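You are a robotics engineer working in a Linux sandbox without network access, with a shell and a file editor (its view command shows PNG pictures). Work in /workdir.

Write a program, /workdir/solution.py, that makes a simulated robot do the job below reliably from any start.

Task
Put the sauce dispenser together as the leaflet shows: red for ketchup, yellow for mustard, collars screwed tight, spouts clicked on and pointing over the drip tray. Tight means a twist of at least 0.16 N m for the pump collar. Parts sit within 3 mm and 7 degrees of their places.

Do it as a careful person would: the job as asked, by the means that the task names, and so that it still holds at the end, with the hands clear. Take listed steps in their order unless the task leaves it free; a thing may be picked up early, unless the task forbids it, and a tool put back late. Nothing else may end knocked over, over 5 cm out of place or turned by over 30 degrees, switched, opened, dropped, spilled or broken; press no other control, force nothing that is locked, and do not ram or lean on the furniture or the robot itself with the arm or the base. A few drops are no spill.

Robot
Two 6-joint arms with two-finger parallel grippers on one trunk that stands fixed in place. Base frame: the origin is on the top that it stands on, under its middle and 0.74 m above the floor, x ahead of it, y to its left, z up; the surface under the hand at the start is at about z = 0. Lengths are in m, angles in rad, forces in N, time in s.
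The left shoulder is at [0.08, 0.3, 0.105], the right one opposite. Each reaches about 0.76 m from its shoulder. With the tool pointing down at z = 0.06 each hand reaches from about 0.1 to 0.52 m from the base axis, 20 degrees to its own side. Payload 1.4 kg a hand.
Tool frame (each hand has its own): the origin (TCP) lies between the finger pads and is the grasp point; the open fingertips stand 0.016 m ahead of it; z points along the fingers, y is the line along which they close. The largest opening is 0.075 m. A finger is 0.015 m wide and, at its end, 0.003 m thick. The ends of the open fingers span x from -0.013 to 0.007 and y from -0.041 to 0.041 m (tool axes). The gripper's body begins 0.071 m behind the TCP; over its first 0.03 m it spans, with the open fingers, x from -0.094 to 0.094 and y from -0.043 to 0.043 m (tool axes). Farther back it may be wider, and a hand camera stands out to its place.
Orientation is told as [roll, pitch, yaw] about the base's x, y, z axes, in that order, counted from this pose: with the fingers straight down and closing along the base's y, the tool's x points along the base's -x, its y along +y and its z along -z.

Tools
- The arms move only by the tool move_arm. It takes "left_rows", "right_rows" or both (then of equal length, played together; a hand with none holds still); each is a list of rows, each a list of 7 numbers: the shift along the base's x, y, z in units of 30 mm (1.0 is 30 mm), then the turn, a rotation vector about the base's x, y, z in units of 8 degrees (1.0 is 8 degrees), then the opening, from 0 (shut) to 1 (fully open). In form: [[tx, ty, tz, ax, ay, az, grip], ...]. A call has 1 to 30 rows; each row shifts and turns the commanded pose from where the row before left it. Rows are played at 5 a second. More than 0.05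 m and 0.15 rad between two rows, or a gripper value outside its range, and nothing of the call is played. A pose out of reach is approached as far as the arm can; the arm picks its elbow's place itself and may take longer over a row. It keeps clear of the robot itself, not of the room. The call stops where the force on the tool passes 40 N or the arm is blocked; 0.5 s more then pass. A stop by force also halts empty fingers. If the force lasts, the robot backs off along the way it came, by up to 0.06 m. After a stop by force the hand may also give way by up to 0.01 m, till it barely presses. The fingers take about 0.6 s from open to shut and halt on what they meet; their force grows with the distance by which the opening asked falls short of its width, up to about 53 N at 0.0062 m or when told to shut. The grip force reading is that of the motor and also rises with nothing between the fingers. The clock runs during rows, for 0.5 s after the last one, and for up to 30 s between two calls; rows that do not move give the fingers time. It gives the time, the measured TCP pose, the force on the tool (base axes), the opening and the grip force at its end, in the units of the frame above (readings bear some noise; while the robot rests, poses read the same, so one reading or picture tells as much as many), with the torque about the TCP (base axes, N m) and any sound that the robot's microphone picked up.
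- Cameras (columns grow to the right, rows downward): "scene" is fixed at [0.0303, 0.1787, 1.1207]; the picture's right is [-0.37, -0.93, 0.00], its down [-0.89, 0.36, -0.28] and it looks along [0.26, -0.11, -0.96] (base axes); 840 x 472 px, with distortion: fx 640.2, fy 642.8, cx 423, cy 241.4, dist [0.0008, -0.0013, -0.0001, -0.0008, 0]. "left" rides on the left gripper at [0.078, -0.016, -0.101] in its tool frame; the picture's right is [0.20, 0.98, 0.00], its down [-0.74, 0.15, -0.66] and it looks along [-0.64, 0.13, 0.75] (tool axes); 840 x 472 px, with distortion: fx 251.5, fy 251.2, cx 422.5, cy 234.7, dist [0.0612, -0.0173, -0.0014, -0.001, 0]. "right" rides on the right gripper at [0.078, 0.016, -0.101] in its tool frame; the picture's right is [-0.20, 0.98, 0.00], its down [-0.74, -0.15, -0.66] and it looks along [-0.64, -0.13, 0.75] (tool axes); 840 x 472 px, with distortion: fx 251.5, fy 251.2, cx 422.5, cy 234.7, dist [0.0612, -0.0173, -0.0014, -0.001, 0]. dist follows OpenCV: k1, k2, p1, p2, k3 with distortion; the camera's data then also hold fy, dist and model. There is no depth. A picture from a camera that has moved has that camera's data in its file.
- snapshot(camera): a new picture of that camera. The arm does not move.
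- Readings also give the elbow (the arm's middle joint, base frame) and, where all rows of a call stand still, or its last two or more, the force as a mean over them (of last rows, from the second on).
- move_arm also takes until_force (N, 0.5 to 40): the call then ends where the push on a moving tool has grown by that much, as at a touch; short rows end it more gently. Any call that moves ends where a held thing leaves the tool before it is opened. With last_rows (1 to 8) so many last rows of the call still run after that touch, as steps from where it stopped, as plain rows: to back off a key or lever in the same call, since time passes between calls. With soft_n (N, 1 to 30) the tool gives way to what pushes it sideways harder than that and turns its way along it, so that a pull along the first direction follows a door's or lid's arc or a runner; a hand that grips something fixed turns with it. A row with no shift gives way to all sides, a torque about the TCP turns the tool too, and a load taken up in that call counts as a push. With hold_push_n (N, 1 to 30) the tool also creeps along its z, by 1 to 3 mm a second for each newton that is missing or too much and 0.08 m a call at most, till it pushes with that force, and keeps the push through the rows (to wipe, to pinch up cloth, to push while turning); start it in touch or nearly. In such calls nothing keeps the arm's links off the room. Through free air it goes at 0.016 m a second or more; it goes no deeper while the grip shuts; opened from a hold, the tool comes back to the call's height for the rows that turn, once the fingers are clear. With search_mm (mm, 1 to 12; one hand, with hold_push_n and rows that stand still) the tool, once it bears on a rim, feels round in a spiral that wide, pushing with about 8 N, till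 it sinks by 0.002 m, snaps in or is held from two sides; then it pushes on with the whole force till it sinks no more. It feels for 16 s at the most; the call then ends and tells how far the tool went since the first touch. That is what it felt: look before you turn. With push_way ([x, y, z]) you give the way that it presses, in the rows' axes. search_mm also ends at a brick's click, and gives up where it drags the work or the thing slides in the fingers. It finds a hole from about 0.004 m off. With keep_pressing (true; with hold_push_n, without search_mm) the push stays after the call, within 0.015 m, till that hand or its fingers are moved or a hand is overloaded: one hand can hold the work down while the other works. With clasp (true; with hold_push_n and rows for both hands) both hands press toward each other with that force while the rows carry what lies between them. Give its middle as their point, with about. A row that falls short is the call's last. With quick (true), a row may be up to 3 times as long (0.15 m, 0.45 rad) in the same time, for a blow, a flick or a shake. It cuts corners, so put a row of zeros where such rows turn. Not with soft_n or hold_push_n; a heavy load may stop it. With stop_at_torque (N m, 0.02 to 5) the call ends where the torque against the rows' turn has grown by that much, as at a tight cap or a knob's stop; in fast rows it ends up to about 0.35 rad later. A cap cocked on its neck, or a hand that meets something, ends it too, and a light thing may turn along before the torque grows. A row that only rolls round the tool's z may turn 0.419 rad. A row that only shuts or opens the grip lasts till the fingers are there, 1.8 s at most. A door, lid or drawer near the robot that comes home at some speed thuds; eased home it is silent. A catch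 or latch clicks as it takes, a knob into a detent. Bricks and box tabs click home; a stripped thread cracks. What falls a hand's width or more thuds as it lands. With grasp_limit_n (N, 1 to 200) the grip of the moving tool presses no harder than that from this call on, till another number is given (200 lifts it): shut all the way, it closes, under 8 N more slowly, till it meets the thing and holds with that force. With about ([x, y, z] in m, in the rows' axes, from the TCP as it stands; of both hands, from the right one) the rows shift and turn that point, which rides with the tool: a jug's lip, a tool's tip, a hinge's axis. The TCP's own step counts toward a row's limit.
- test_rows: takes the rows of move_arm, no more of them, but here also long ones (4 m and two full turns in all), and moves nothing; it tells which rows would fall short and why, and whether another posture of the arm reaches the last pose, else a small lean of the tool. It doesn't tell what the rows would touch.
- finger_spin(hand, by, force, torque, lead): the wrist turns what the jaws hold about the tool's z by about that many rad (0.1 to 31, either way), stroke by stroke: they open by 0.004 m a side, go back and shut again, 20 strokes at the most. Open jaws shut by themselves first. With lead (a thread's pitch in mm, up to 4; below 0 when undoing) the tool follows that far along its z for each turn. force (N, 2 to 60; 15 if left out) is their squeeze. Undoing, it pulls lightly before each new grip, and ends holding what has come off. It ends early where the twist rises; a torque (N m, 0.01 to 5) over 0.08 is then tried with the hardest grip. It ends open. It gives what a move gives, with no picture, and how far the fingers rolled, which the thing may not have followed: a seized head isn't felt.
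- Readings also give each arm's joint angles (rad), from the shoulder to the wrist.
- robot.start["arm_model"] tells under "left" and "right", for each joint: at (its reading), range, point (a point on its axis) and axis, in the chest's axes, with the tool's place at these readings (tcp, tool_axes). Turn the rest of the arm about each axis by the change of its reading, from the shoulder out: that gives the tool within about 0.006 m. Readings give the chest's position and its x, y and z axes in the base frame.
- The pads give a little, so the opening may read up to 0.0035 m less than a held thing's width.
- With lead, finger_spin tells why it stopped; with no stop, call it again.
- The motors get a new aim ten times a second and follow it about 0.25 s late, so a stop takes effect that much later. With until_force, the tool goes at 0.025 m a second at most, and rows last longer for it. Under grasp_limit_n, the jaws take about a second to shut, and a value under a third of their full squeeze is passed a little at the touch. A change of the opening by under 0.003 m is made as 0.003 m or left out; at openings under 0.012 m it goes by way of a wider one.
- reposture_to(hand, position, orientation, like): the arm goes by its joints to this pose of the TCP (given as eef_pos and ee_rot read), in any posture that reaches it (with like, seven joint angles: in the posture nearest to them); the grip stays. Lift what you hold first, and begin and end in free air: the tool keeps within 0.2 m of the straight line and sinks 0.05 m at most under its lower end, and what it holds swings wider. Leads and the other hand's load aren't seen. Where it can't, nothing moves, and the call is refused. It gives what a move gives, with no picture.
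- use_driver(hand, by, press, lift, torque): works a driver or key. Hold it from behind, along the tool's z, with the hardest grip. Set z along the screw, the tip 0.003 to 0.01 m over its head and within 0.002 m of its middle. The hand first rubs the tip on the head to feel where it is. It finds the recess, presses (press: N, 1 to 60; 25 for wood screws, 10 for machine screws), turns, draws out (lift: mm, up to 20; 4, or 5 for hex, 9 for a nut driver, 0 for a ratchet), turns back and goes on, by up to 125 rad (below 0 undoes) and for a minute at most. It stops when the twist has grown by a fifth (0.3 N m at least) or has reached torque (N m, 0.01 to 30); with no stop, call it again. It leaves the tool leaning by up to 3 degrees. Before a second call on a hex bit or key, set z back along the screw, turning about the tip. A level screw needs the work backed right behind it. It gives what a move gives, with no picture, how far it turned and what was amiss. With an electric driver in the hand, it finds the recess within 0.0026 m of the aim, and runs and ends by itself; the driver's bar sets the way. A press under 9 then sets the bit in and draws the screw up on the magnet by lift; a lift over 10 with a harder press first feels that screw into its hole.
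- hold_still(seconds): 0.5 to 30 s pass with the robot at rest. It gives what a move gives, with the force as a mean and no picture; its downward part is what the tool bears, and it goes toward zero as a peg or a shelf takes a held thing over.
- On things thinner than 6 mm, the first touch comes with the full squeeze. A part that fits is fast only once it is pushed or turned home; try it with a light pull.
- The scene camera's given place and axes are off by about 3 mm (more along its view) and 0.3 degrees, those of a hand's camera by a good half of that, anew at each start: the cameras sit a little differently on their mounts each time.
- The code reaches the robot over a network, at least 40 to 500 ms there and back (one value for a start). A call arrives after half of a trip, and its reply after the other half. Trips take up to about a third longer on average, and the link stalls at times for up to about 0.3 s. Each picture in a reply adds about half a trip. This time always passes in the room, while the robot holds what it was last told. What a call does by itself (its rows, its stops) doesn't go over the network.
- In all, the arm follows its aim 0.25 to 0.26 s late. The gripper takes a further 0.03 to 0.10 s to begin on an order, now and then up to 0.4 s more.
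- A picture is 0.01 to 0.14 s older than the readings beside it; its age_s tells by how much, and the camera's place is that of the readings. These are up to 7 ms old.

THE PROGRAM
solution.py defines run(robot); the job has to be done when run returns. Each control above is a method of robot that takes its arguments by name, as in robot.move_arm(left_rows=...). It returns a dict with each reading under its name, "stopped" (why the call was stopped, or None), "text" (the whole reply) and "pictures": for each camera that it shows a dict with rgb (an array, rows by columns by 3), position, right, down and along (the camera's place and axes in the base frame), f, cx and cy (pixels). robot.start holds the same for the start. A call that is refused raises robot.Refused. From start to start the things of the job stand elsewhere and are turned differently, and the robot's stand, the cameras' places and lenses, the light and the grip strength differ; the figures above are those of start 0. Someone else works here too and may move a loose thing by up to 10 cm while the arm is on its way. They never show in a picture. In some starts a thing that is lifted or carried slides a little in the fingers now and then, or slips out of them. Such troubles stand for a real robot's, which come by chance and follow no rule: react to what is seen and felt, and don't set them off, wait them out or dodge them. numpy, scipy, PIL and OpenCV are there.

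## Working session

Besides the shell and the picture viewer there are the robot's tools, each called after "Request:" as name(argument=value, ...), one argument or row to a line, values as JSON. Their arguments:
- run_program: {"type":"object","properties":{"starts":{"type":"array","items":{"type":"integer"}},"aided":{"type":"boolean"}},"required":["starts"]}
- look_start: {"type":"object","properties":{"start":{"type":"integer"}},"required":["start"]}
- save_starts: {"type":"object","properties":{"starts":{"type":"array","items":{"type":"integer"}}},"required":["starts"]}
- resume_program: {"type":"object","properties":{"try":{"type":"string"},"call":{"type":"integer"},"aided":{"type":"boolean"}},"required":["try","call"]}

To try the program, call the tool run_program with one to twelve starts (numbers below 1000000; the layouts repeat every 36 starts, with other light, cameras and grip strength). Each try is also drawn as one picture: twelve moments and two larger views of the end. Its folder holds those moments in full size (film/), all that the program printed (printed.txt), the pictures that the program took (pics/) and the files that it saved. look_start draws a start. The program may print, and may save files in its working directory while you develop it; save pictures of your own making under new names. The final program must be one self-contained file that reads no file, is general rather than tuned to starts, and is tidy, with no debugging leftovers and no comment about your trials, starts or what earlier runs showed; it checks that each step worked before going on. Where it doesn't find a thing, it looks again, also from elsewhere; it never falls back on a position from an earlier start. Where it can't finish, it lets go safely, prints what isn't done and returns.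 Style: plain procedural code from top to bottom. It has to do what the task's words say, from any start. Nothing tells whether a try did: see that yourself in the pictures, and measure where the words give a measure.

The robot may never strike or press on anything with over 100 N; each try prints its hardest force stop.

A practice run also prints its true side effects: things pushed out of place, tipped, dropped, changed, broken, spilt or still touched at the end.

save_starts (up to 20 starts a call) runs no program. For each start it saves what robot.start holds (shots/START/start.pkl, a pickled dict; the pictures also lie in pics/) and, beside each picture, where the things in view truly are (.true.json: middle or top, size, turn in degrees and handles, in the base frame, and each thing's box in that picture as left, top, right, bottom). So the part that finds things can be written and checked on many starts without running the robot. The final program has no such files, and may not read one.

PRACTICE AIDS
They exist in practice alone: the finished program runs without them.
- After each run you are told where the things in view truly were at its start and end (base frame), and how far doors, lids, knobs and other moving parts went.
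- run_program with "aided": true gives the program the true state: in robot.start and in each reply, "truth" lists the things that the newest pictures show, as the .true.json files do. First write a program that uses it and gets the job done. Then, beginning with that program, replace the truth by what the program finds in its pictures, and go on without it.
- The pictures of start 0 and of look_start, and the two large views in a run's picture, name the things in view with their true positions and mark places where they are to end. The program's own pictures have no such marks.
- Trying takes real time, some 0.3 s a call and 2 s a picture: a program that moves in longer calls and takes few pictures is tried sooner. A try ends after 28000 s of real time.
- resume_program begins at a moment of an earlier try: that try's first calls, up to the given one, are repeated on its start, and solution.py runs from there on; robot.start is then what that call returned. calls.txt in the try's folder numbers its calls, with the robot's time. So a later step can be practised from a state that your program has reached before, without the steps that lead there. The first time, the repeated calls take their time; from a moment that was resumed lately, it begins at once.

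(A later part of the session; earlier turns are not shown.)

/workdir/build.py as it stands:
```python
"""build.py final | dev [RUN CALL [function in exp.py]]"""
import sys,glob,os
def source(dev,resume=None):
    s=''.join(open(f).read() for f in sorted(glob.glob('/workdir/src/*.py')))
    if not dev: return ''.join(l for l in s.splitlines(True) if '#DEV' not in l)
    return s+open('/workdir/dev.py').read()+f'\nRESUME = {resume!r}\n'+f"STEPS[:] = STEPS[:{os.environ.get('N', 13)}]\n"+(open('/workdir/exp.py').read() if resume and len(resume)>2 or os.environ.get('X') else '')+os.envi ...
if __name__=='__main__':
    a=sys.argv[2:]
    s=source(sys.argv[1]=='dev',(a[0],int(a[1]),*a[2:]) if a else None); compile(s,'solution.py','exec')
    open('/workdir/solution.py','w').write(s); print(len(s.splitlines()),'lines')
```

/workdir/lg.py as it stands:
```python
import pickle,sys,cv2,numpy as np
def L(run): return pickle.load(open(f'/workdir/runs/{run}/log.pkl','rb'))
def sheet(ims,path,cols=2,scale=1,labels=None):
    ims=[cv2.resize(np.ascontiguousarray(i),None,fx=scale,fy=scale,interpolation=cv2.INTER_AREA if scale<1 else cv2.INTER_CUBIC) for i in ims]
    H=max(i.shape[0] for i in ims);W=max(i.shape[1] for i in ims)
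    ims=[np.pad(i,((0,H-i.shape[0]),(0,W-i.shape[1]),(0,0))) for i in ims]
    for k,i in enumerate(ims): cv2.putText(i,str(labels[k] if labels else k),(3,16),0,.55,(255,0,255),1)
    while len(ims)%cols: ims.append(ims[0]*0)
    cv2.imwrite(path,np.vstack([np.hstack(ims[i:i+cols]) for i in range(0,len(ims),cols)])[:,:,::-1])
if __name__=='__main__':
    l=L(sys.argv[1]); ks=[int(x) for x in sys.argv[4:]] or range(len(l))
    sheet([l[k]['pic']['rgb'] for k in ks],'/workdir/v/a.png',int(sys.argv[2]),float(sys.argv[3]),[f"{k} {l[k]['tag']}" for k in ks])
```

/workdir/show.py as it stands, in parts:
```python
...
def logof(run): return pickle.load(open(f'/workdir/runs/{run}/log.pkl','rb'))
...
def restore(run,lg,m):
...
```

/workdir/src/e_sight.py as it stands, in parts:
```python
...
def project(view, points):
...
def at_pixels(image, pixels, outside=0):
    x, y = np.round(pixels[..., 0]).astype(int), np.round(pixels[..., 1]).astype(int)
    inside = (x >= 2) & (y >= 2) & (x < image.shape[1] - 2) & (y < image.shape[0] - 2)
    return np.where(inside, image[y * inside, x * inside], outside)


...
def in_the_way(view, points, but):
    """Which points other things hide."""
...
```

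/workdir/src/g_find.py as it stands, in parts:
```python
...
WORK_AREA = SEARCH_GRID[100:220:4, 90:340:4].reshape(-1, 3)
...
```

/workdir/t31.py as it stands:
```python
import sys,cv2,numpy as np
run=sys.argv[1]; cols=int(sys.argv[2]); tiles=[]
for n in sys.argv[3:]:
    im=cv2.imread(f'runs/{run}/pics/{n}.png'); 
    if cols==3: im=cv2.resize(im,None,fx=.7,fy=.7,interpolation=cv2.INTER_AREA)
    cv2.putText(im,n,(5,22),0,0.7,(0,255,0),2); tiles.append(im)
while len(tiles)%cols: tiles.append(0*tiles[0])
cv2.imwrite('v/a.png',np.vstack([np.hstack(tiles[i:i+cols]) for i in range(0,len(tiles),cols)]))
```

View /workdir/v/a.png

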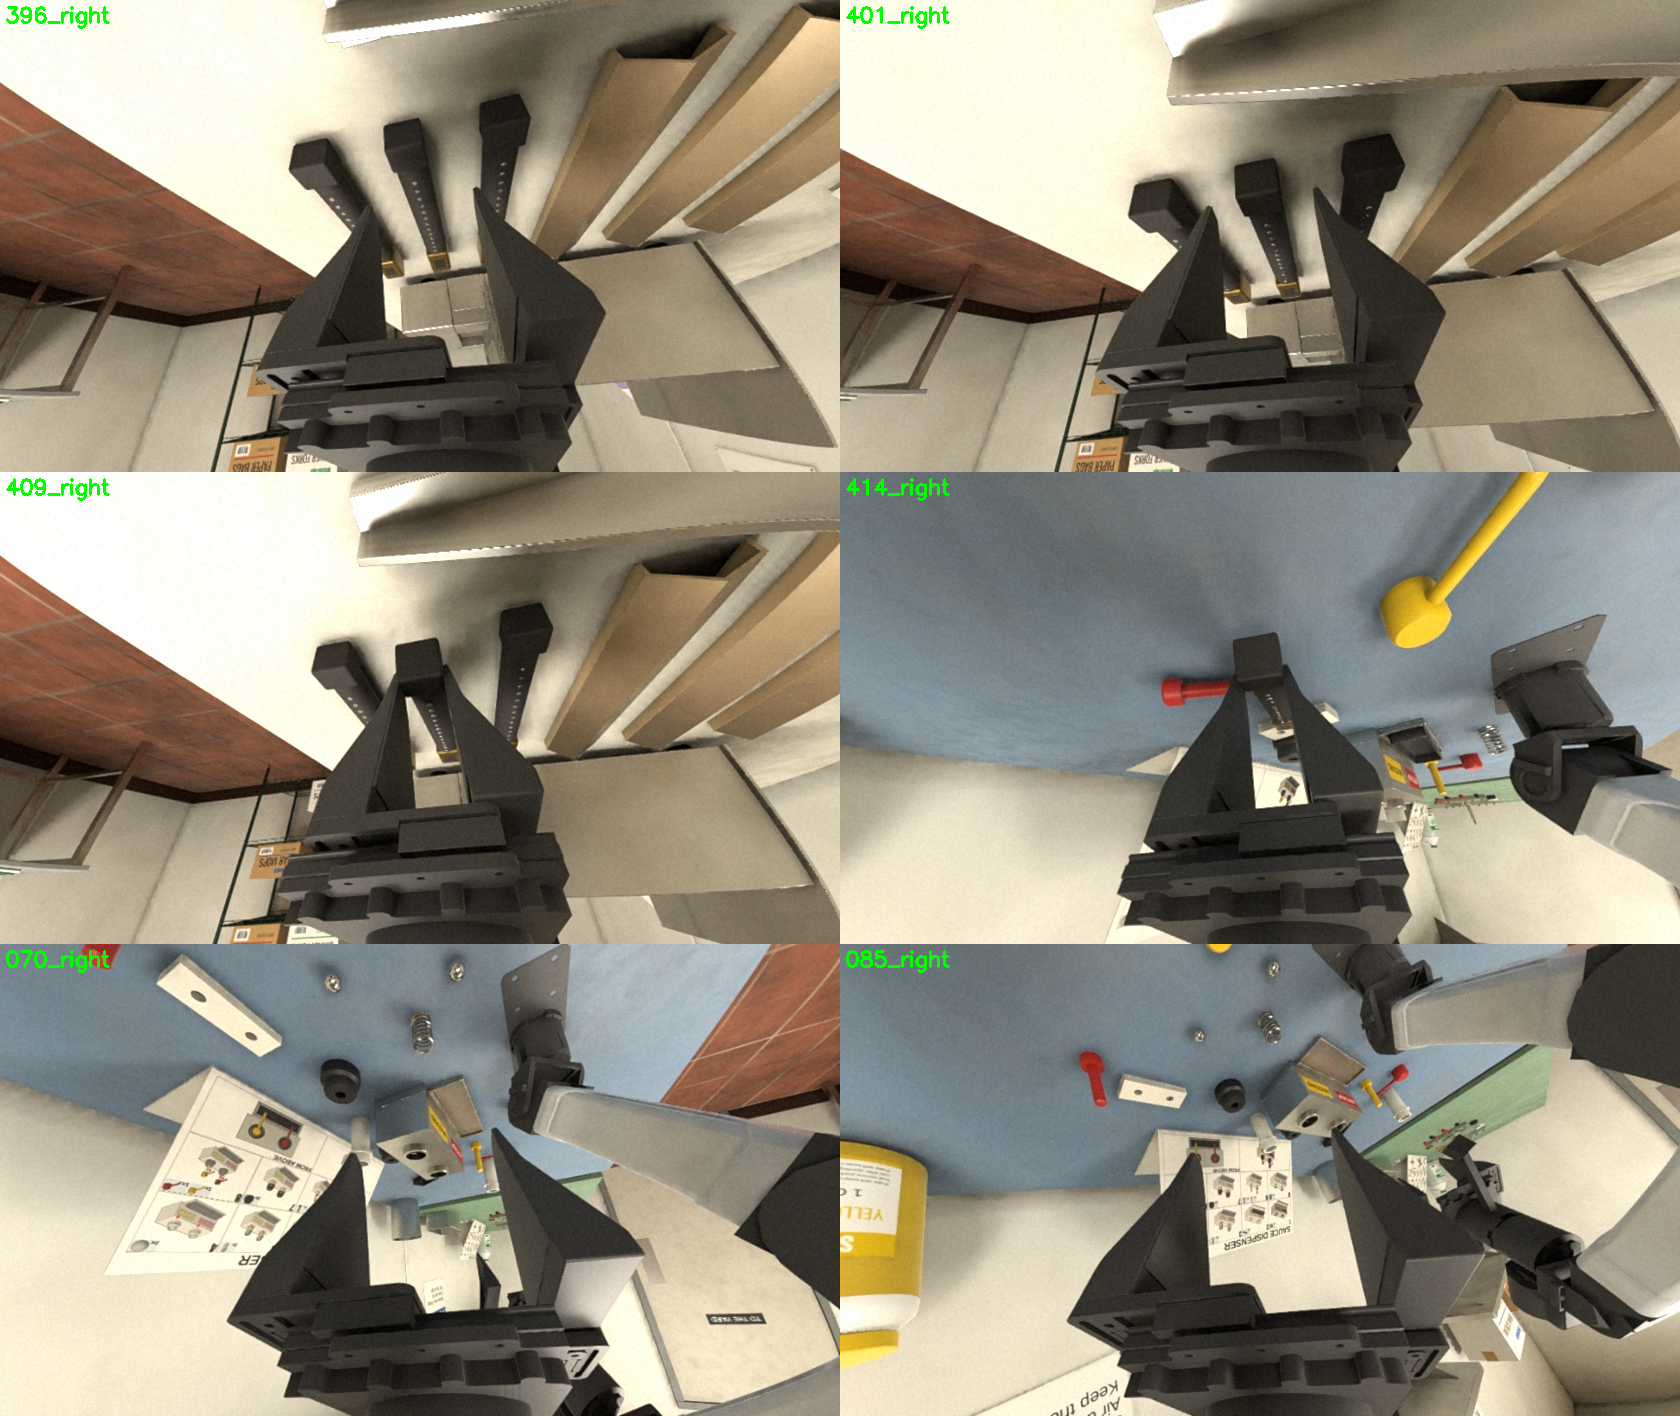

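```bash
cd /workdir && sed -n 40,240p src/j_handle.py; grep -n "def view_of" -A28 src/e_sight.py; grep -n "def look(" -A14 src/e_sight.py; cat src/h_calib.py
```

```text
    set_grip(hand, opening, force)


def add_slack(view, correction):
    """Corrects where the picture's camera, and with it the hand, is believed to be."""
    hand = view.camera
    S.slack[hand], view.T = correction @ S.slack[hand], correction @ view.T
    if S.held[hand]:
        S.held[hand].T = correction @ S.held[hand].T


def look_alikes(thing):
    """Other poses that the thing may truly have, if it was seen from afar after a fall."""
    if thing.kind == "spout" and thing.may_lie:
        present, *others = sorted([np.eye(4), *TOPPLED["spout"]], key=lambda rest: -rest[2, :3] @ thing.T[2, :3])
        return [thing.T @ inv(present) @ rest for rest in others]
    middle = shift(*middle_of(thing))
    return [middle @ turn("z", np.pi) @ inv(middle) @ thing.T] if lying(thing.T) and thing.kind != "spring" else []


def fit_loose(view, thing, lift):
    """Fits a thing on the table to a close picture, both from where it is believed to be and from where its silhouette is."""
    fits = []
    for start, handicap in [(thing.T, 0)] + [(other, 0.1) for other in look_alikes(thing)]:
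        thing.T = climb([view], thing, start)
        expected = start if displacement(thing, start) < 12 * MM and thing.kind not in SHINY else thing.T
        for first, expected, enough in ((thing.T, expected, 0), (start, start, 0 if thing.kind in SHINY else 0.55)):
            thing.T = first
            merit = match = fit_resting(view, thing, expected, lift, enough) - handicap
            if thing.kind in SHINY:  # its edges are unsure, and so is its silhouette with more than the table behind it
                merit += 1.5 * max(evidence([view], thing, thing.T)[0], 0.3) + 0.1 * (expected is start)
            fits.append((merit, match, thing.T))
    D.fits = [(round(m, 2), T[:2, 3]) for m, _, T in fits]  #DEV
    _, match, thing.T = max(fits, key=lambda fit: fit[0])
    return match


def see_loose(hand, thing, within, lift=1.5):
    """Finds the thing in the hand's picture; it has to be within that distance of its supposed place.

    lift: by how many mm the hand's height over the table is in doubt.
    """
    view = take_bearings(hand, "front") if on_dispenser(thing) else look(hand)
    for rest in loose("rest") if thing.kind == "ball" and lowest(thing) > 3.5 * MM else []:  # its edges tell the hand's height
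        motion, match = refit(view, [rest], rest.T, [6, 6, 5, 0.5, 0.5, 3], np.zeros(6))
        log("  rest", round(match, 2), difference(motion @ rest.T, rest.T)[:3] / MM)  #DEV
        if match > 0.55 and norm(difference(motion @ rest.T, rest.T)[:3]) < 15 * MM:
            add_slack(view, inv(motion))
            lift = 0.3
    supposed, ray = thing.T, middle_of(thing) - view.T[:3, 3]
    find_nozzle(view, thing)
    before, floor = thing.T, lowest(thing)
    if on_dispenser(thing) and thing.kind != "ball":
        score = match = fit_near(view, thing, before, before, [3, 3, 3, 3, 3, 2 if thing.kind in HEADINGS else 0.01])
    else:
        mask_known([view], thing)
        if likeness(view, thing, before)[1] < 0.25 or thing.kind == "ball" and -ray[2] < 0.25 * norm(ray):  # too poor a view to tell
            return need(displacement(thing, supposed) < within, f"the {thing.kind} has been moved")
        match = fit_loose(view, thing, lift)
        score = evidence([view], thing, thing.T)[0]
        level = shift(z=floor - lowest(thing))
        add_slack(view, level)
        thing.T = level @ thing.T
    log("  loose", thing.kind, round(score, 2), round(match, 2), difference(thing.T, before)[:3] / MM, "err", terr(thing))  #DEV
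    mark("loose", view)  #DEV
    if score + match < 0.45 or match < 0.3 and thing.kind not in SHINY:
        S.ghosts.append((thing.kind, before[:3, 3]))
        lose(thing)
        raise Setback(f"the {thing.kind} is no longer where it was")
    if displacement(thing, supposed) > within:
        if thing.kind == "tray" or match < 0.6 and thing.kind not in SHINY:  # it takes a view of the whole to be sure
            lose(thing)
        raise Setback(f"the {thing.kind} has been moved")


def holding(hand):
    return S.opening[hand] > max(PARTS[S.held[hand].kind].width - 5 * MM, 0.8 * MM)


def fit_held(view):
    """The pose near the believed one that lays the held part best over the picture, and how well it does."""
    thing, tool = S.held[view.camera], tool_now(view.camera)
    along = np.cross(tool[:3, 1], thing.T[:3, 2])
    grip = pose(tool[:3, 3], np.array([along, tool[:3, 1], np.cross(along, tool[:3, 1])]).T / [norm(along), 1, norm(along)])
    believed, fits = thing.T, []
    for drop in (0,) if thing.kind == "tray" else (0, 3, 6, 10):
        thing.T = shift(z=-drop * MM) @ believed
        motion, match = refit(view, [thing], grip, PARTS[thing.kind].slop, np.zeros(6), 0 if drop or thing.kind in SHINY else 0.5)
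        fits.append((motion @ thing.T, match - bool(drop) * (0.15 if thing.kind in SHINY else 0.04)))
    if thing.kind not in ("tray", *SHINY) and max(match for _, match in fits) < 0.6:  # it may have turned between the pads
        for angle in np.array([-21, -14, -7, 7, 14, 21]) * DEG:
            thing.T = grip @ turn("y", angle) @ inv(grip) @ believed
            motion, match = refine(view, [thing], grip, np.multiply(PARTS[thing.kind].slop, 1.5), reaches=(9, 6, 4, 2, 2))
            fits.append((motion @ thing.T, match - 0.08))
    thing.T = believed
    return max(fits, key=lambda fit: fit[1])


def check_held(view, just_lifted=False):
    """Measures how the part sits in the fingers. Later on, it counts as slid only if that fits the picture clearly better."""
    thing, tool = S.held[view.camera], tool_now(view.camera)
    need(holding(view.camera), f"the {thing.kind} slipped out of the fingers")
    edges = edge_terms(view, thing, tool[:3, 3], 2)
    if not edges or edges.spacing.sum() < (20 if thing.kind in SHINY else 45):  # the other arm, behind it, masks its edges
        return
    find_nozzle(view, thing)
    thing.in_hand, before = inv(tool) @ thing.T, refine(view, [thing], tool, [0.3] * 6, reaches=(2, 2))[1]
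    for gain in (-1 if just_lifted else 0.1, 0.04, 0.04):
        T, match = fit_held(view)
        D.held = f"held {before:.2f} {match:.2f} {difference(T @ inv(thing.in_hand), tool) / [MM, MM, MM, DEG, DEG, DEG]}" if gain != 0.04 else D.held  #DEV
        if match < before + gain:
            break
        log("    slid?", round(before, 2), round(match, 2), difference(T, thing.T) / [MM, MM, MM, DEG, DEG, DEG]) if gain > 0 else mark("held", view)  #DEV
        thing.T, thing.in_hand, before = T, inv(tool) @ T, match
    need(before > 0.3, f"the {thing.kind} doesn't sit in the fingers as it should")


def touch_table(hand, thing, eye):
    """Feels for the table with the fingertips, and corrects by it the hand's height and the place of the thing seen from eye."""
    tips = np.vstack([(FINGER_HULLS[0][:4] + [0, S.opening[hand] / 2, 0]) * [1, side, 1] for side in (-1, 1)])

    def height():
        return apply(tool_now(hand), tips)[:, 2].min()

    def meets_it(patience):
        return not sink(hand, lambda: height() < -10 * MM, patience)

    D.sunk = []  #DEV
    if meets_it(2) and (height() < 4 * MM or meets_it(4) and height() < 10 * MM):  # a stuck joint may pass for an early touch
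        log("  touched", D.sunk, round(height() / MM, 1), "slack", round(S.slack[hand][2, 3] / MM, 1))  #DEV
        ray = middle_of(thing) - eye
        thing.T = shift(*ray[:2] / ray[2] * height()) @ thing.T
        S.slack[hand] = shift(z=-height()) @ S.slack[hand]


def squeezed(hand, thing, hold):
    """The thing's pose in the tool's frame once the pads have centred it and laid it flat."""
    in_hand = inv(tool_now(hand)) @ thing.T
    grip = shift(*(in_hand @ hold)[:3, 3])
    twist = np.cross((in_hand @ hold)[:3, 1], [0, 1, 0]) * (thing.kind != "ball")
    twist -= in_hand[:3, 2] * (twist @ in_hand[:3, 2]) * (thing.kind != "tray")
    return nudged(grip, np.r_[0, -grip[1, 3], 0, twist]) @ inv(grip) @ in_hand


def lift_clear(hand):
    """Lifts what the hand holds off the table, or out of its place in the dispenser."""
    thing = S.held[hand]
    rise = approach_height(thing.kind) - thing.T[2, 3] if lowest(thing) > 20 * MM else 0
    return glide(hand, shift(z=max(rise, LIFT)) @ tool_now(hand))


def close_in(hand, goal):
    """Brings the open hand to the goal or, if something such as the table holds it up, to just over the goal."""
    for rise in np.array([0, 2.5, 5]) * MM:
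        miss = settle(hand, shift(z=rise) @ goal)
        log("  miss", difference(goal, tool_now(hand))[:3] / MM)  #DEV
        if miss < 4 * MM:
            return True
        glide(hand, shift(z=16 * MM) @ goal)
    return False


def bar(hand, thing):
    """Notes that the hand found no way to the thing. If that has happened before, the thing is sought afresh."""
    if barred_hands(thing.T):
        lose(thing, thing.may_lie)
    S.barred.append((hand, thing.T[:3, 3]))


def pick(plan):
    """Takes the thing and lifts it. Its frame is then the one that it is to have at the plan's goal."""
    hand, thing, how = plan.hand, plan.thing, PARTS[plan.thing.kind]
    hold, S.plan = inv(thing.T) @ plan.take, plan
    log("PICK", thing.kind, hand, round(plan.cost, 2), "tilt", round(np.arccos(-plan.take[2, 2]) / DEG), round(np.arccos(-plan.put[2, 2]) / DEG), "at", thing.T[:2, 3], "to", plan.goal[:3, 3], "lying" * int(lying(thing.T)))  #DEV
    make_way(hand, plan.take, plan.put)
    ready_fingers(hand, opening_at(hand, thing, plan.take))
    away = inv(plan.take) @ stand_off(hand, plan.take, thing)
    if not attempt(go_to, hand, plan.take @ away):
        bar(hand, thing)
        raise Setback(f"the hand can't get to the {thing.kind}")
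    see_loose(hand, thing, 20 * MM)
    eye = (tool_now(hand) @ S.mount[hand])[:3, 3]
    settle(hand, thing.T @ hold @ away, 4 * MM)
    need(glide(hand, thing.T @ hold @ shift(*away[:3, 3] / 15), 7 * MM), f"the hand can't get to the {thing.kind}")
    feel = thing.kind in SHINY and (thing.T @ hold)[2, 3] < 24 * MM and lowest(thing) < 3.5 * MM
    if feel:
        touch_table(hand, thing, eye)
    see_loose(hand, thing, 12 * MM, 0.01 if feel else 1.5)
    need(close_in(hand, thing.T @ hold), f"the hand can't get to the {thing.kind}")
    if thing.kind == "ball" and feel:  # it would shoot away from a hasty grip that misses its middle
        set_grip(hand, 0, 7)
    set_grip(hand, 0, how.force)
    need(thing.kind != "ball" or S.opening[hand] > how.width - 1.9 * MM, "the fingers don't have the ball by its middle")
    thing.in_hand, thing.state, S.held[hand] = squeezed(hand, thing, hold), "held", thing
    by_wide_end = thing.kind == "collar" and hold[2, 2] > 0.3
    need(holding(hand) and S.opening[hand] < how.width + (14 if by_wide_end else 4) * MM, f"the fingers missed the {thing.kind}")
    lift_clear(hand)
    need(holding(hand), f"the {thing.kind} slipped out of the fingers")
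    if thing.kind != "ball":
        check_held(look(hand), just_lifted=True)
    log("  lifted", round(S.opening[hand] / MM, 1), D.held, "err", terr(thing))  #DEV
68:def view_of(camera, picture):
69-    view = SimpleNamespace(camera=camera, image=cv2.GaussianBlur(picture["rgb"].astype(np.float32), (0, 0), 0.6),
70-                           f=np.array([picture["f"], picture.get("fy", picture["f"])]),
71-                           centre=np.array([picture["cx"], picture["cy"]]), dist=picture.get("dist", np.zeros(5)),
72-                           given=camera_pose(picture), tones=None)
73-    if camera == "scene":
74-        view.T = nudged(view.given, S.scene_error)
75-    else:
76-        view.q = S.q[camera] = solve_joints(camera, view.given @ inv(S.mount[camera]))
77-        view.T = camera_at(camera, view.q, S.calibration[camera])
78-        if S.held[camera]:
79-            S.held[camera].T = tool_now(camera) @ S.held[camera].in_hand
80-    view.robot = robot_mask(view)
81-    view.n = D.n  #DEV
82-    return view
83-
84-
85-def look(camera):
86-    return view_of(camera, S.robot.snapshot(camera=camera)["pictures"][camera])
87-
88-
89-# ---------------------------------------------------------------- fitting shapes to edges
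90-
91-SWELL = {"spring": 1.0}  # by how many pixels a whole outline may look wider or narrower; a quarter for the rest
92-TRUST = 0.1  # neighbouring edge points err alike, so each counts for this much of a measurement
93-SHINY = ("ball", "spring")  # these mirror their surroundings and show few true edges
94-
95-
96-def in_the_way(view, points, but):
85:def look(camera):
86-    return view_of(camera, S.robot.snapshot(camera=camera)["pictures"][camera])
87-
88-
89-# ---------------------------------------------------------------- fitting shapes to edges
90-
91-SWELL = {"spring": 1.0}  # by how many pixels a whole outline may look wider or narrower; a quarter for the rest
92-TRUST = 0.1  # neighbouring edge points err alike, so each counts for this much of a measurement
93-SHINY = ("ball", "spring")  # these mirror their surroundings and show few true edges
94-
95-
96-def in_the_way(view, points, but):
97-    """Which points other things hide."""
98-    eye, hidden = view.T[:3, 3], np.zeros(len(points), bool)
99-    rays = (points - eye) / norm(points - eye, axis=1, keepdims=True)


# ---------------------------------------------------------------- calibrating the arms

def landmarks():
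    return [t for t in S.things if t.state == "loose" and t.kind not in ("spring", "ball")]


def tool_error(hand, q, calibration):
    return true_links(hand, q, calibration)[-1][:3, 3] - links(hand, q)[-1][:3, 3]


def guess_wrist(hand, views):
    """Tries the wrist's joint offsets on a grid, for those that lay the map best over the pictures' edges."""
    scorers = [(view, *edge_scorer(view, landmarks())) for view in views]

    def calibration_for(offsets):
        calibration = np.r_[0, 0, 0, offsets, np.zeros(9)]
        calibration[6:9] = -tool_error(hand, S.home[hand], calibration)
        return calibration

    def merit(calibration):
        total = 0
        for view, points, rate in scorers:
            view.T = camera_at(hand, view.q, calibration)
            total += rate(project(view, points))
        return total

    best = np.zeros(3)
    for steps in (np.arange(-7.5, 7.6, 1.5), np.arange(-1, 1.1, 0.5)):
        grid = best + np.array(np.meshgrid(steps, steps, steps)).reshape(3, -1).T * DEG
        best = max(grid, key=lambda offsets: merit(calibration_for(offsets)) - norm(offsets))
    return calibration_for(best)


def adjust_all(views, reaches):
    """Fits the arms, the scene camera and the things' places to all pictures together.

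    Gives for each picture the share of the expected edges that it confirms.
    """
    things = landmarks()
    first = {"left": 0, "right": 15, "scene": 30, "things": 36, "views": 36 + 3 * len(things)}
    doubt = np.r_[ARM_DOUBT, ARM_DOUBT, [4 * MM] * 3, [0.3 * DEG] * 3, [10 * MM, 10 * MM, 5 * DEG] * len(things),
                  ([0.5 * MM] * 3 + [0.15 * DEG] * 3) * len(views)]
    belief = np.diag(doubt ** -2.0)
    for hand in SIDE:  # at the start, the tool is about where it is read
        J = np.zeros((3, len(doubt)))
        J[:, first[hand]:first[hand] + 15] = np.array([tool_error(hand, S.home[hand], e) - tool_error(hand, S.home[hand], 0 * e)
                                                       for e in np.eye(15) * 1e-5]).T / 1e-5
        belief += J.T @ J / (4 * MM) ** 2
    x = np.zeros(len(doubt))
    x[:36] = np.r_[S.calibration["left"], S.calibration["right"], S.scene_error]
    before = [thing.T for thing in things]

    def camera(k, x):
        view, at = views[k], first[views[k].camera]
        if view.camera == "scene":
            return nudged(view.given, x[at:at + 6])
        return nudged(camera_at(view.camera, view.q, x[at:at + 15]), x[first["views"] + 6 * k:][:6])

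    for reach in reaches:
        blocks, matches = [], []
        for k, view in enumerate(views):
            view.T = camera(k, x)
            columns = np.r_[first[view.camera] + np.arange(6 if view.camera == "scene" else 15), first["views"] + 6 * k + np.arange(6)]
            moves = np.array([difference(camera(k, x + 1e-5 * (np.arange(len(x)) == c)), view.T) for c in columns]).T / 1e-5
            within = min(reach, 3) if view.camera == "scene" else reach
            found = [(n, edge_terms(view, thing, thing.T[:3, 3], within)) for n, thing in enumerate(things)]
            found = [(n, terms) for n, terms in found if terms]
            for n, terms in found:
                lever = things[n].T[:3, 3] - view.T[:3, 3]
                J = -terms.J @ np.vstack([moves[:3] + np.cross(moves[3:].T, lever).T, moves[3:]])
                blocks.append((terms, within, np.c_[J, terms.J[:, [0, 1, 5]]], np.r_[columns, first["things"] + 3 * n + np.arange(3)]))
            matches.append(confirmed([terms for _, terms in found]))
        step = np.zeros(len(x))
        for _ in range(4):
            H, g = belief.copy(), -belief @ x
            for terms, within, J, columns in blocks:
                weighted = J.T * robust(terms, terms.offsets - J @ step[columns], within) * 0.3
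                H[np.ix_(columns, columns)] += weighted @ J
                g[columns] += weighted @ terms.offsets
            step = np.linalg.solve(H, g)
        x += step
        for n, thing in enumerate(things):
            dx, dy, spin = x[first["things"] + 3 * n:][:3]
            thing.T = nudged(before[n], np.array([dx, dy, 0, 0, 0, spin]))
    S.calibration, S.scene_error = {"left": x[:15], "right": x[15:30]}, x[30:36]
    return matches


def lookout(hand, swing, out, height, tilt, roll=0):
    """Joint readings, one or none, that hold the hand in free air at that place, tilted outward by that much or a little more."""
    T = shift(*base_of(hand)) @ turn("z", swing) @ shift(out, 0, height) @ turn("y", -(tilt + np.arange(0, 25, 5)) * DEG)
    q = joints_for(hand, T @ DOWN @ turn("z", -roll * SIDE[hand] * DEG))
    q = q[joint_room(q) > 0.06][:1]
    return list(q[clearance(hand, q, FULL_OPENING) > 30 * MM]) if len(q) else []


def lookouts(hand, target):
    """Joint readings from which the hand's camera sees the target from above, in varied postures."""
    toward = target[:2] - base_of(hand)[:2]
    near = np.clip(norm(toward) - 0.16, 0.14, 0.4)
    for swing, out, *rest in ((0, 0, 0.25, 20, 0), (0.45, 0.08, 0.22, 25, -55), (-0.45, 0.08, 0.22, 25, 55), (0.15, 0.12, 0.22, 30, -10),
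                              (-0.3, -0.05, 0.2, 10, 10), (0.5, 0, 0.2, 15, 0), (0, -0.08, 0.3, 30, 30), (0.2, -0.1, 0.26, 20, -30)):
        yield from lookout(hand, np.arctan2(toward[1], toward[0]) + swing * SIDE[hand], max(near + out, 0.14), *rest)


def panorama(hand):
    """Joint readings from which the hand's camera sees the whole table, from high up near the arm's base."""
    for swing in (0.95, 0.1, -0.75):
        yield from lookout(hand, swing * SIDE[hand], 0.17, 0.28, 35)


def in_sight(view, points):
    """For each point, how well the picture shows it, from 0 to 1."""
    shown = (depth_in(view, points) > 0.02) & at_pixels(~view.robot, project(view, points), False)
    shown[shown] = ~in_the_way(view, points[shown], None)
    return shown * np.minimum(view.f[0] / norm(points - view.T[:3, 3], axis=1) / 700, 1) ** 2


def telling_lookouts(views):
    """Hands and joint readings, one by one, that best show what the pictures so far don't; first of all where a part was lost."""
    points, stations = SEARCH_GRID[::5, ::5][IN_REACH[::5, ::5]] + [0, 0, 0.012], []
    centres = [(middle_of(thing), 0.15, 10) for thing in S.missing if thing.may_lie] + [(np.array([0.35, 0, 0]), 0.4, 1)]
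    interest = sum(weight * np.exp(-(norm(points - centre, axis=1) / spread) ** 2) for centre, spread, weight in centres) + 0.03
    for view in views:
        interest *= 1 - 0.8 * in_sight(view, points)
    for hand in SIDE:
        view, S.slack[hand] = look(hand), np.eye(4)
        for swing, out, roll in product(np.arange(-2.4, 2.5, 0.3), (0.18, 0.28, 0.36, 0.44), (-80, 0, 80)):
            for q in lookout(hand, swing, out, 0.23, 5, roll) if out < 0.3 or abs(swing) < 1.3 else []:
                view.T = camera_at(hand, q, S.calibration[hand])
                stations.append((hand, q, in_sight(view, points)))
    while stations:
        hand, q, shown = stations.pop(np.argmax([shown @ interest for _, _, shown in stations]))
        interest *= 1 - 0.8 * shown
        yield hand, q


def pictures_from(hand, stations, count):
    views, S.slack[hand] = [], np.eye(4)
    for q in stations:
        if len(views) < count and travel(hand, q):
            views.append(look(hand))
    return views


def calibrate(views, stations):
    """Adds each hand's pictures from its stations to the views, and calibrates both arms on them all."""
    for hand in SIDE:
        views += pictures_from(hand, stations(hand), 5)
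        park(hand)
        S.calibration[hand] = guess_wrist(hand, [view for view in views if view.camera == hand])
    matches = adjust_all(views, (10, 7, 5, 3, 2, 2))
    log("calibration", np.round(matches, 2))  #DEV
    log("  ", {h: (np.round(c[:6] / DEG, 2), np.round(c[6:12] / MM, 1)) for h, c in S.calibration.items()})  #DEV
```

```bash
cd /workdir && python3 t31.py 060_start322 3 000_left 000_right 017_scene 021_left 025_left 028_left 035_right 039_right 042_right 049_left 053_left 056_left 060_left 064_left 074_right
```

```text
(no output)
```

View /workdir/v/a.png

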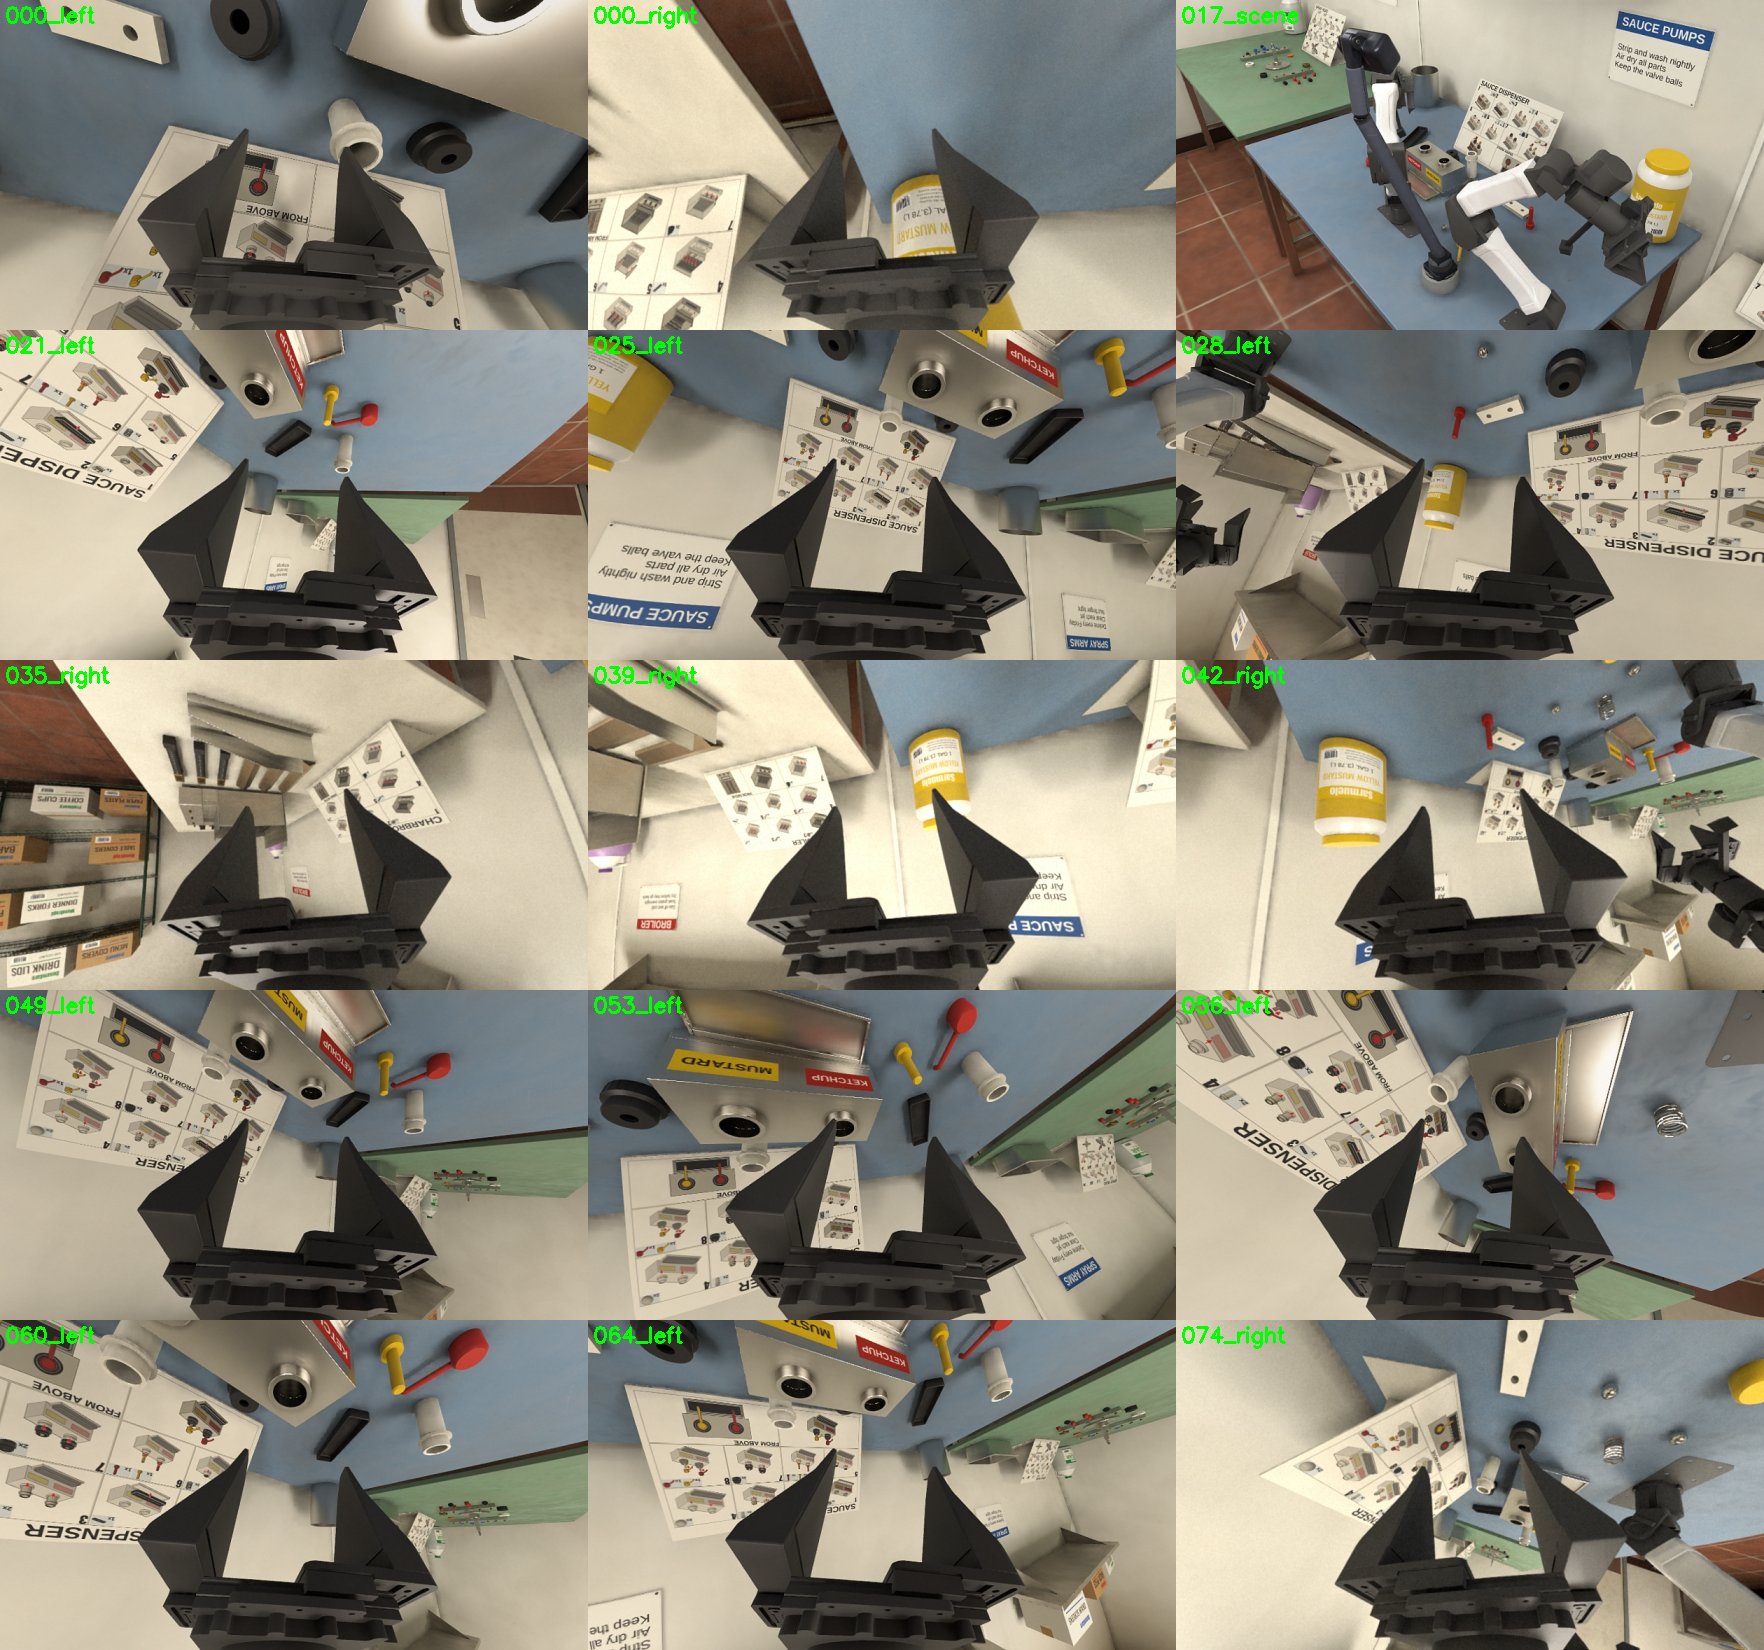

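```bash
cd /workdir && ls runs | tail -70 | tr '\n' ' '; cat > t32.py <<'E'
import sys
sys.argv=sys.argv[:1]+sys.argv[1:]
runs=sys.argv[1:]
from show import *
def table_of(view):
    red, green, blue = np.moveaxis(np.log(view.image + 6), -1, 0)
    measures = np.array([red - blue, red - green, green - blue, (red + green + blue) / 3])
    pixels = project(view, WORK_AREA)
    bluish = ~view.robot & (measures[0] < np.percentile(measures[0][~view.robot], 2) + 0.17)
    pixels = pixels[at_pixels(bluish, pixels, False) & ~in_the_way(view, WORK_AREA, None)]
    samples = np.array([at_pixels(m, pixels) for m in measures]) if len(pixels) > 30 else measures[:, bluish]
    return np.median(samples[:, samples[0] <= np.median(samples[0])], axis=1),len(pixels)
for run in runs:
    lg=logof(run); res={}
    seen=set()
    for m in lg['views']:
        if m['n'] in seen or not m['n'] or m['tag'] not in('survey','loose','around'): continue
        seen.add(m['n'])
        try: v=restore(run,lg,m)
        except Exception as e: continue
        t,k=table_of(v); res.setdefault(m['camera'],[]).append((m['n'],t[0],k))
    out=run
    for c,r in res.items():
        w=np.array([x[1] for x in r]); med=np.median(w)
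        out+=f" | {c} {w.min():.2f} {med:.2f} "+' '.join(f"{n}:{x:.2f}({k})" for n,x,k in r if x>med+.07 or k<=30)
    print(out,flush=True)
E
(timeout 200 python3 t32.py $(ls runs | grep '^057') > /tmp/a.txt 2>&1 &  timeout 200 python3 t32.py $(ls runs | grep '^053') > /tmp/b.txt 2>&1; wait); cat /tmp/a.txt /tmp/b.txt
```

```text
053_start147 053_start148 053_start149 053_start150 053_start151 053_start152 053_start153 054_start154 054_start155 054_start156 054_start157 054_start158 054_start159 054_start160 054_start161 054_start162 055_start163 055_start164 055_start165 055_start166 055_start167 055_start168 055_start169 055_start170 055_start171 056_start107 056_start129 056_start149 056_start151 056_start164 056_start20 056_start35 056_start56 056_start92 057_start125 057_start143 057_start149 057_start151 057_start164 057_start168 057_start20 057_start200 057_start92 058_start301 058_start302 058_start303 058_start304 058_start305 058_start306 058_start307 058_start308 058_start309 059_start310 059_start311 059_start312 059_start313 059_start314 059_start315 059_start316 059_start317 059_start318 060_start319 060_start320 060_start321 060_start322 060_start323 060_start324 060_start325 060_start326 060_start327 057_start125 | scene -0.16 -0.16  | left -0.21 -0.18 163:-0.18(23) 167:-0.18(21) | right -0.18 -0.17 
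057_start143 | scene -0.16 -0.16  | left -0.08 -0.05 17:-0.07(27) | right -0.23 -0.22 
057_start149 | scene -0.09 -0.09  | left -0.20 -0.17  | right -0.15 -0.14 
057_start151 | scene -0.13 -0.13  | left -0.27 -0.26 72:-0.25(25) 75:-0.24(23) 100:-0.24(15) | right -0.24 -0.23 
057_start164 | scene -0.14 -0.14  | left -0.17 -0.15  | right -0.19 -0.16 
057_start168 | scene -0.22 -0.22  | left -0.24 -0.22  | right -0.21 -0.19 
057_start20 | scene -0.17 -0.17  | left -0.12 -0.11  | right -0.18 -0.15 
057_start200 | scene -0.14 -0.14  | left -0.13 -0.11  | right -0.17 -0.14 
057_start92 | scene -0.23 -0.23  | left -0.30 -0.27  | right -0.24 -0.21 
053_start141 | scene -0.20 -0.20  | left -0.22 -0.17 15:-0.22(9) 910:-0.22(0) 914:-0.22(0) | right -0.19 -0.16 895:-0.16(0)
053_start142 | scene -0.18 -0.18  | left -0.21 -0.20 17:-0.19(11) 42:-0.20(25) 45:-0.19(10) 70:-0.19(4) 73:-0.18(1) 223:-0.19(17) 240:-0.20(0) 251:-0.18(0) 256:-0.18(0) 326:-0.19(19) 343:-0.20(0) 389:-0.19(18) 406:-0.20(0) 453:-0.19(20) 470:-0.20(0) 516:-0.19(18) 533:-0.20(0) 579:-0.19(17) 596:-0.20(0) 643:-0.19(19) 660:-0.20(0) 707:-0.19(17) 724:-0.20(0) 771:-0.19(19) 788:-0.20(0) | right -0.14 -0.13 
053_start147 | scene -0.11 -0.11  | left -0.18 -0.13 75:-0.14(29) 79:-0.15(26) 216:-0.14(25) 220:-0.14(25) 444:-0.12(8) 448:-0.11(11) 476:-0.09(0) 480:-0.09(0) 510:-0.08(0) 520:-0.09(0) 902:-0.14(0) 906:-0.13(0) | right -0.17 -0.14 
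053_start148 | scene -0.24 -0.24  | left -0.20 -0.17  | right -0.22 -0.21 483:-0.13(326)
053_start149 | scene -0.09 -0.09  | left -0.20 -0.16 242:-0.09(102) | right -0.15 -0.14 805:-0.07(162)
053_start150 | scene -0.16 -0.16  | left -0.21 -0.19  | right -0.25 -0.21 
053_start151 | scene -0.13 -0.13  | left -0.28 -0.24 72:-0.24(27) 75:-0.24(24) 98:-0.23(15) 108:-0.24(7) 842:-0.25(7) 845:-0.24(7) | right -0.25 -0.23 25:-0.24(28)
053_start152 | scene -0.26 -0.26  | left -0.41 -0.39  | right -0.23 -0.20 
053_start153 | scene -0.22 -0.22  | left -0.20 -0.17 331:-0.17(0) 417:-0.16(0) 576:-0.16(0) | right -0.17 -0.16 336:-0.14(0) 422:-0.13(0) 581:-0.14(0)
```

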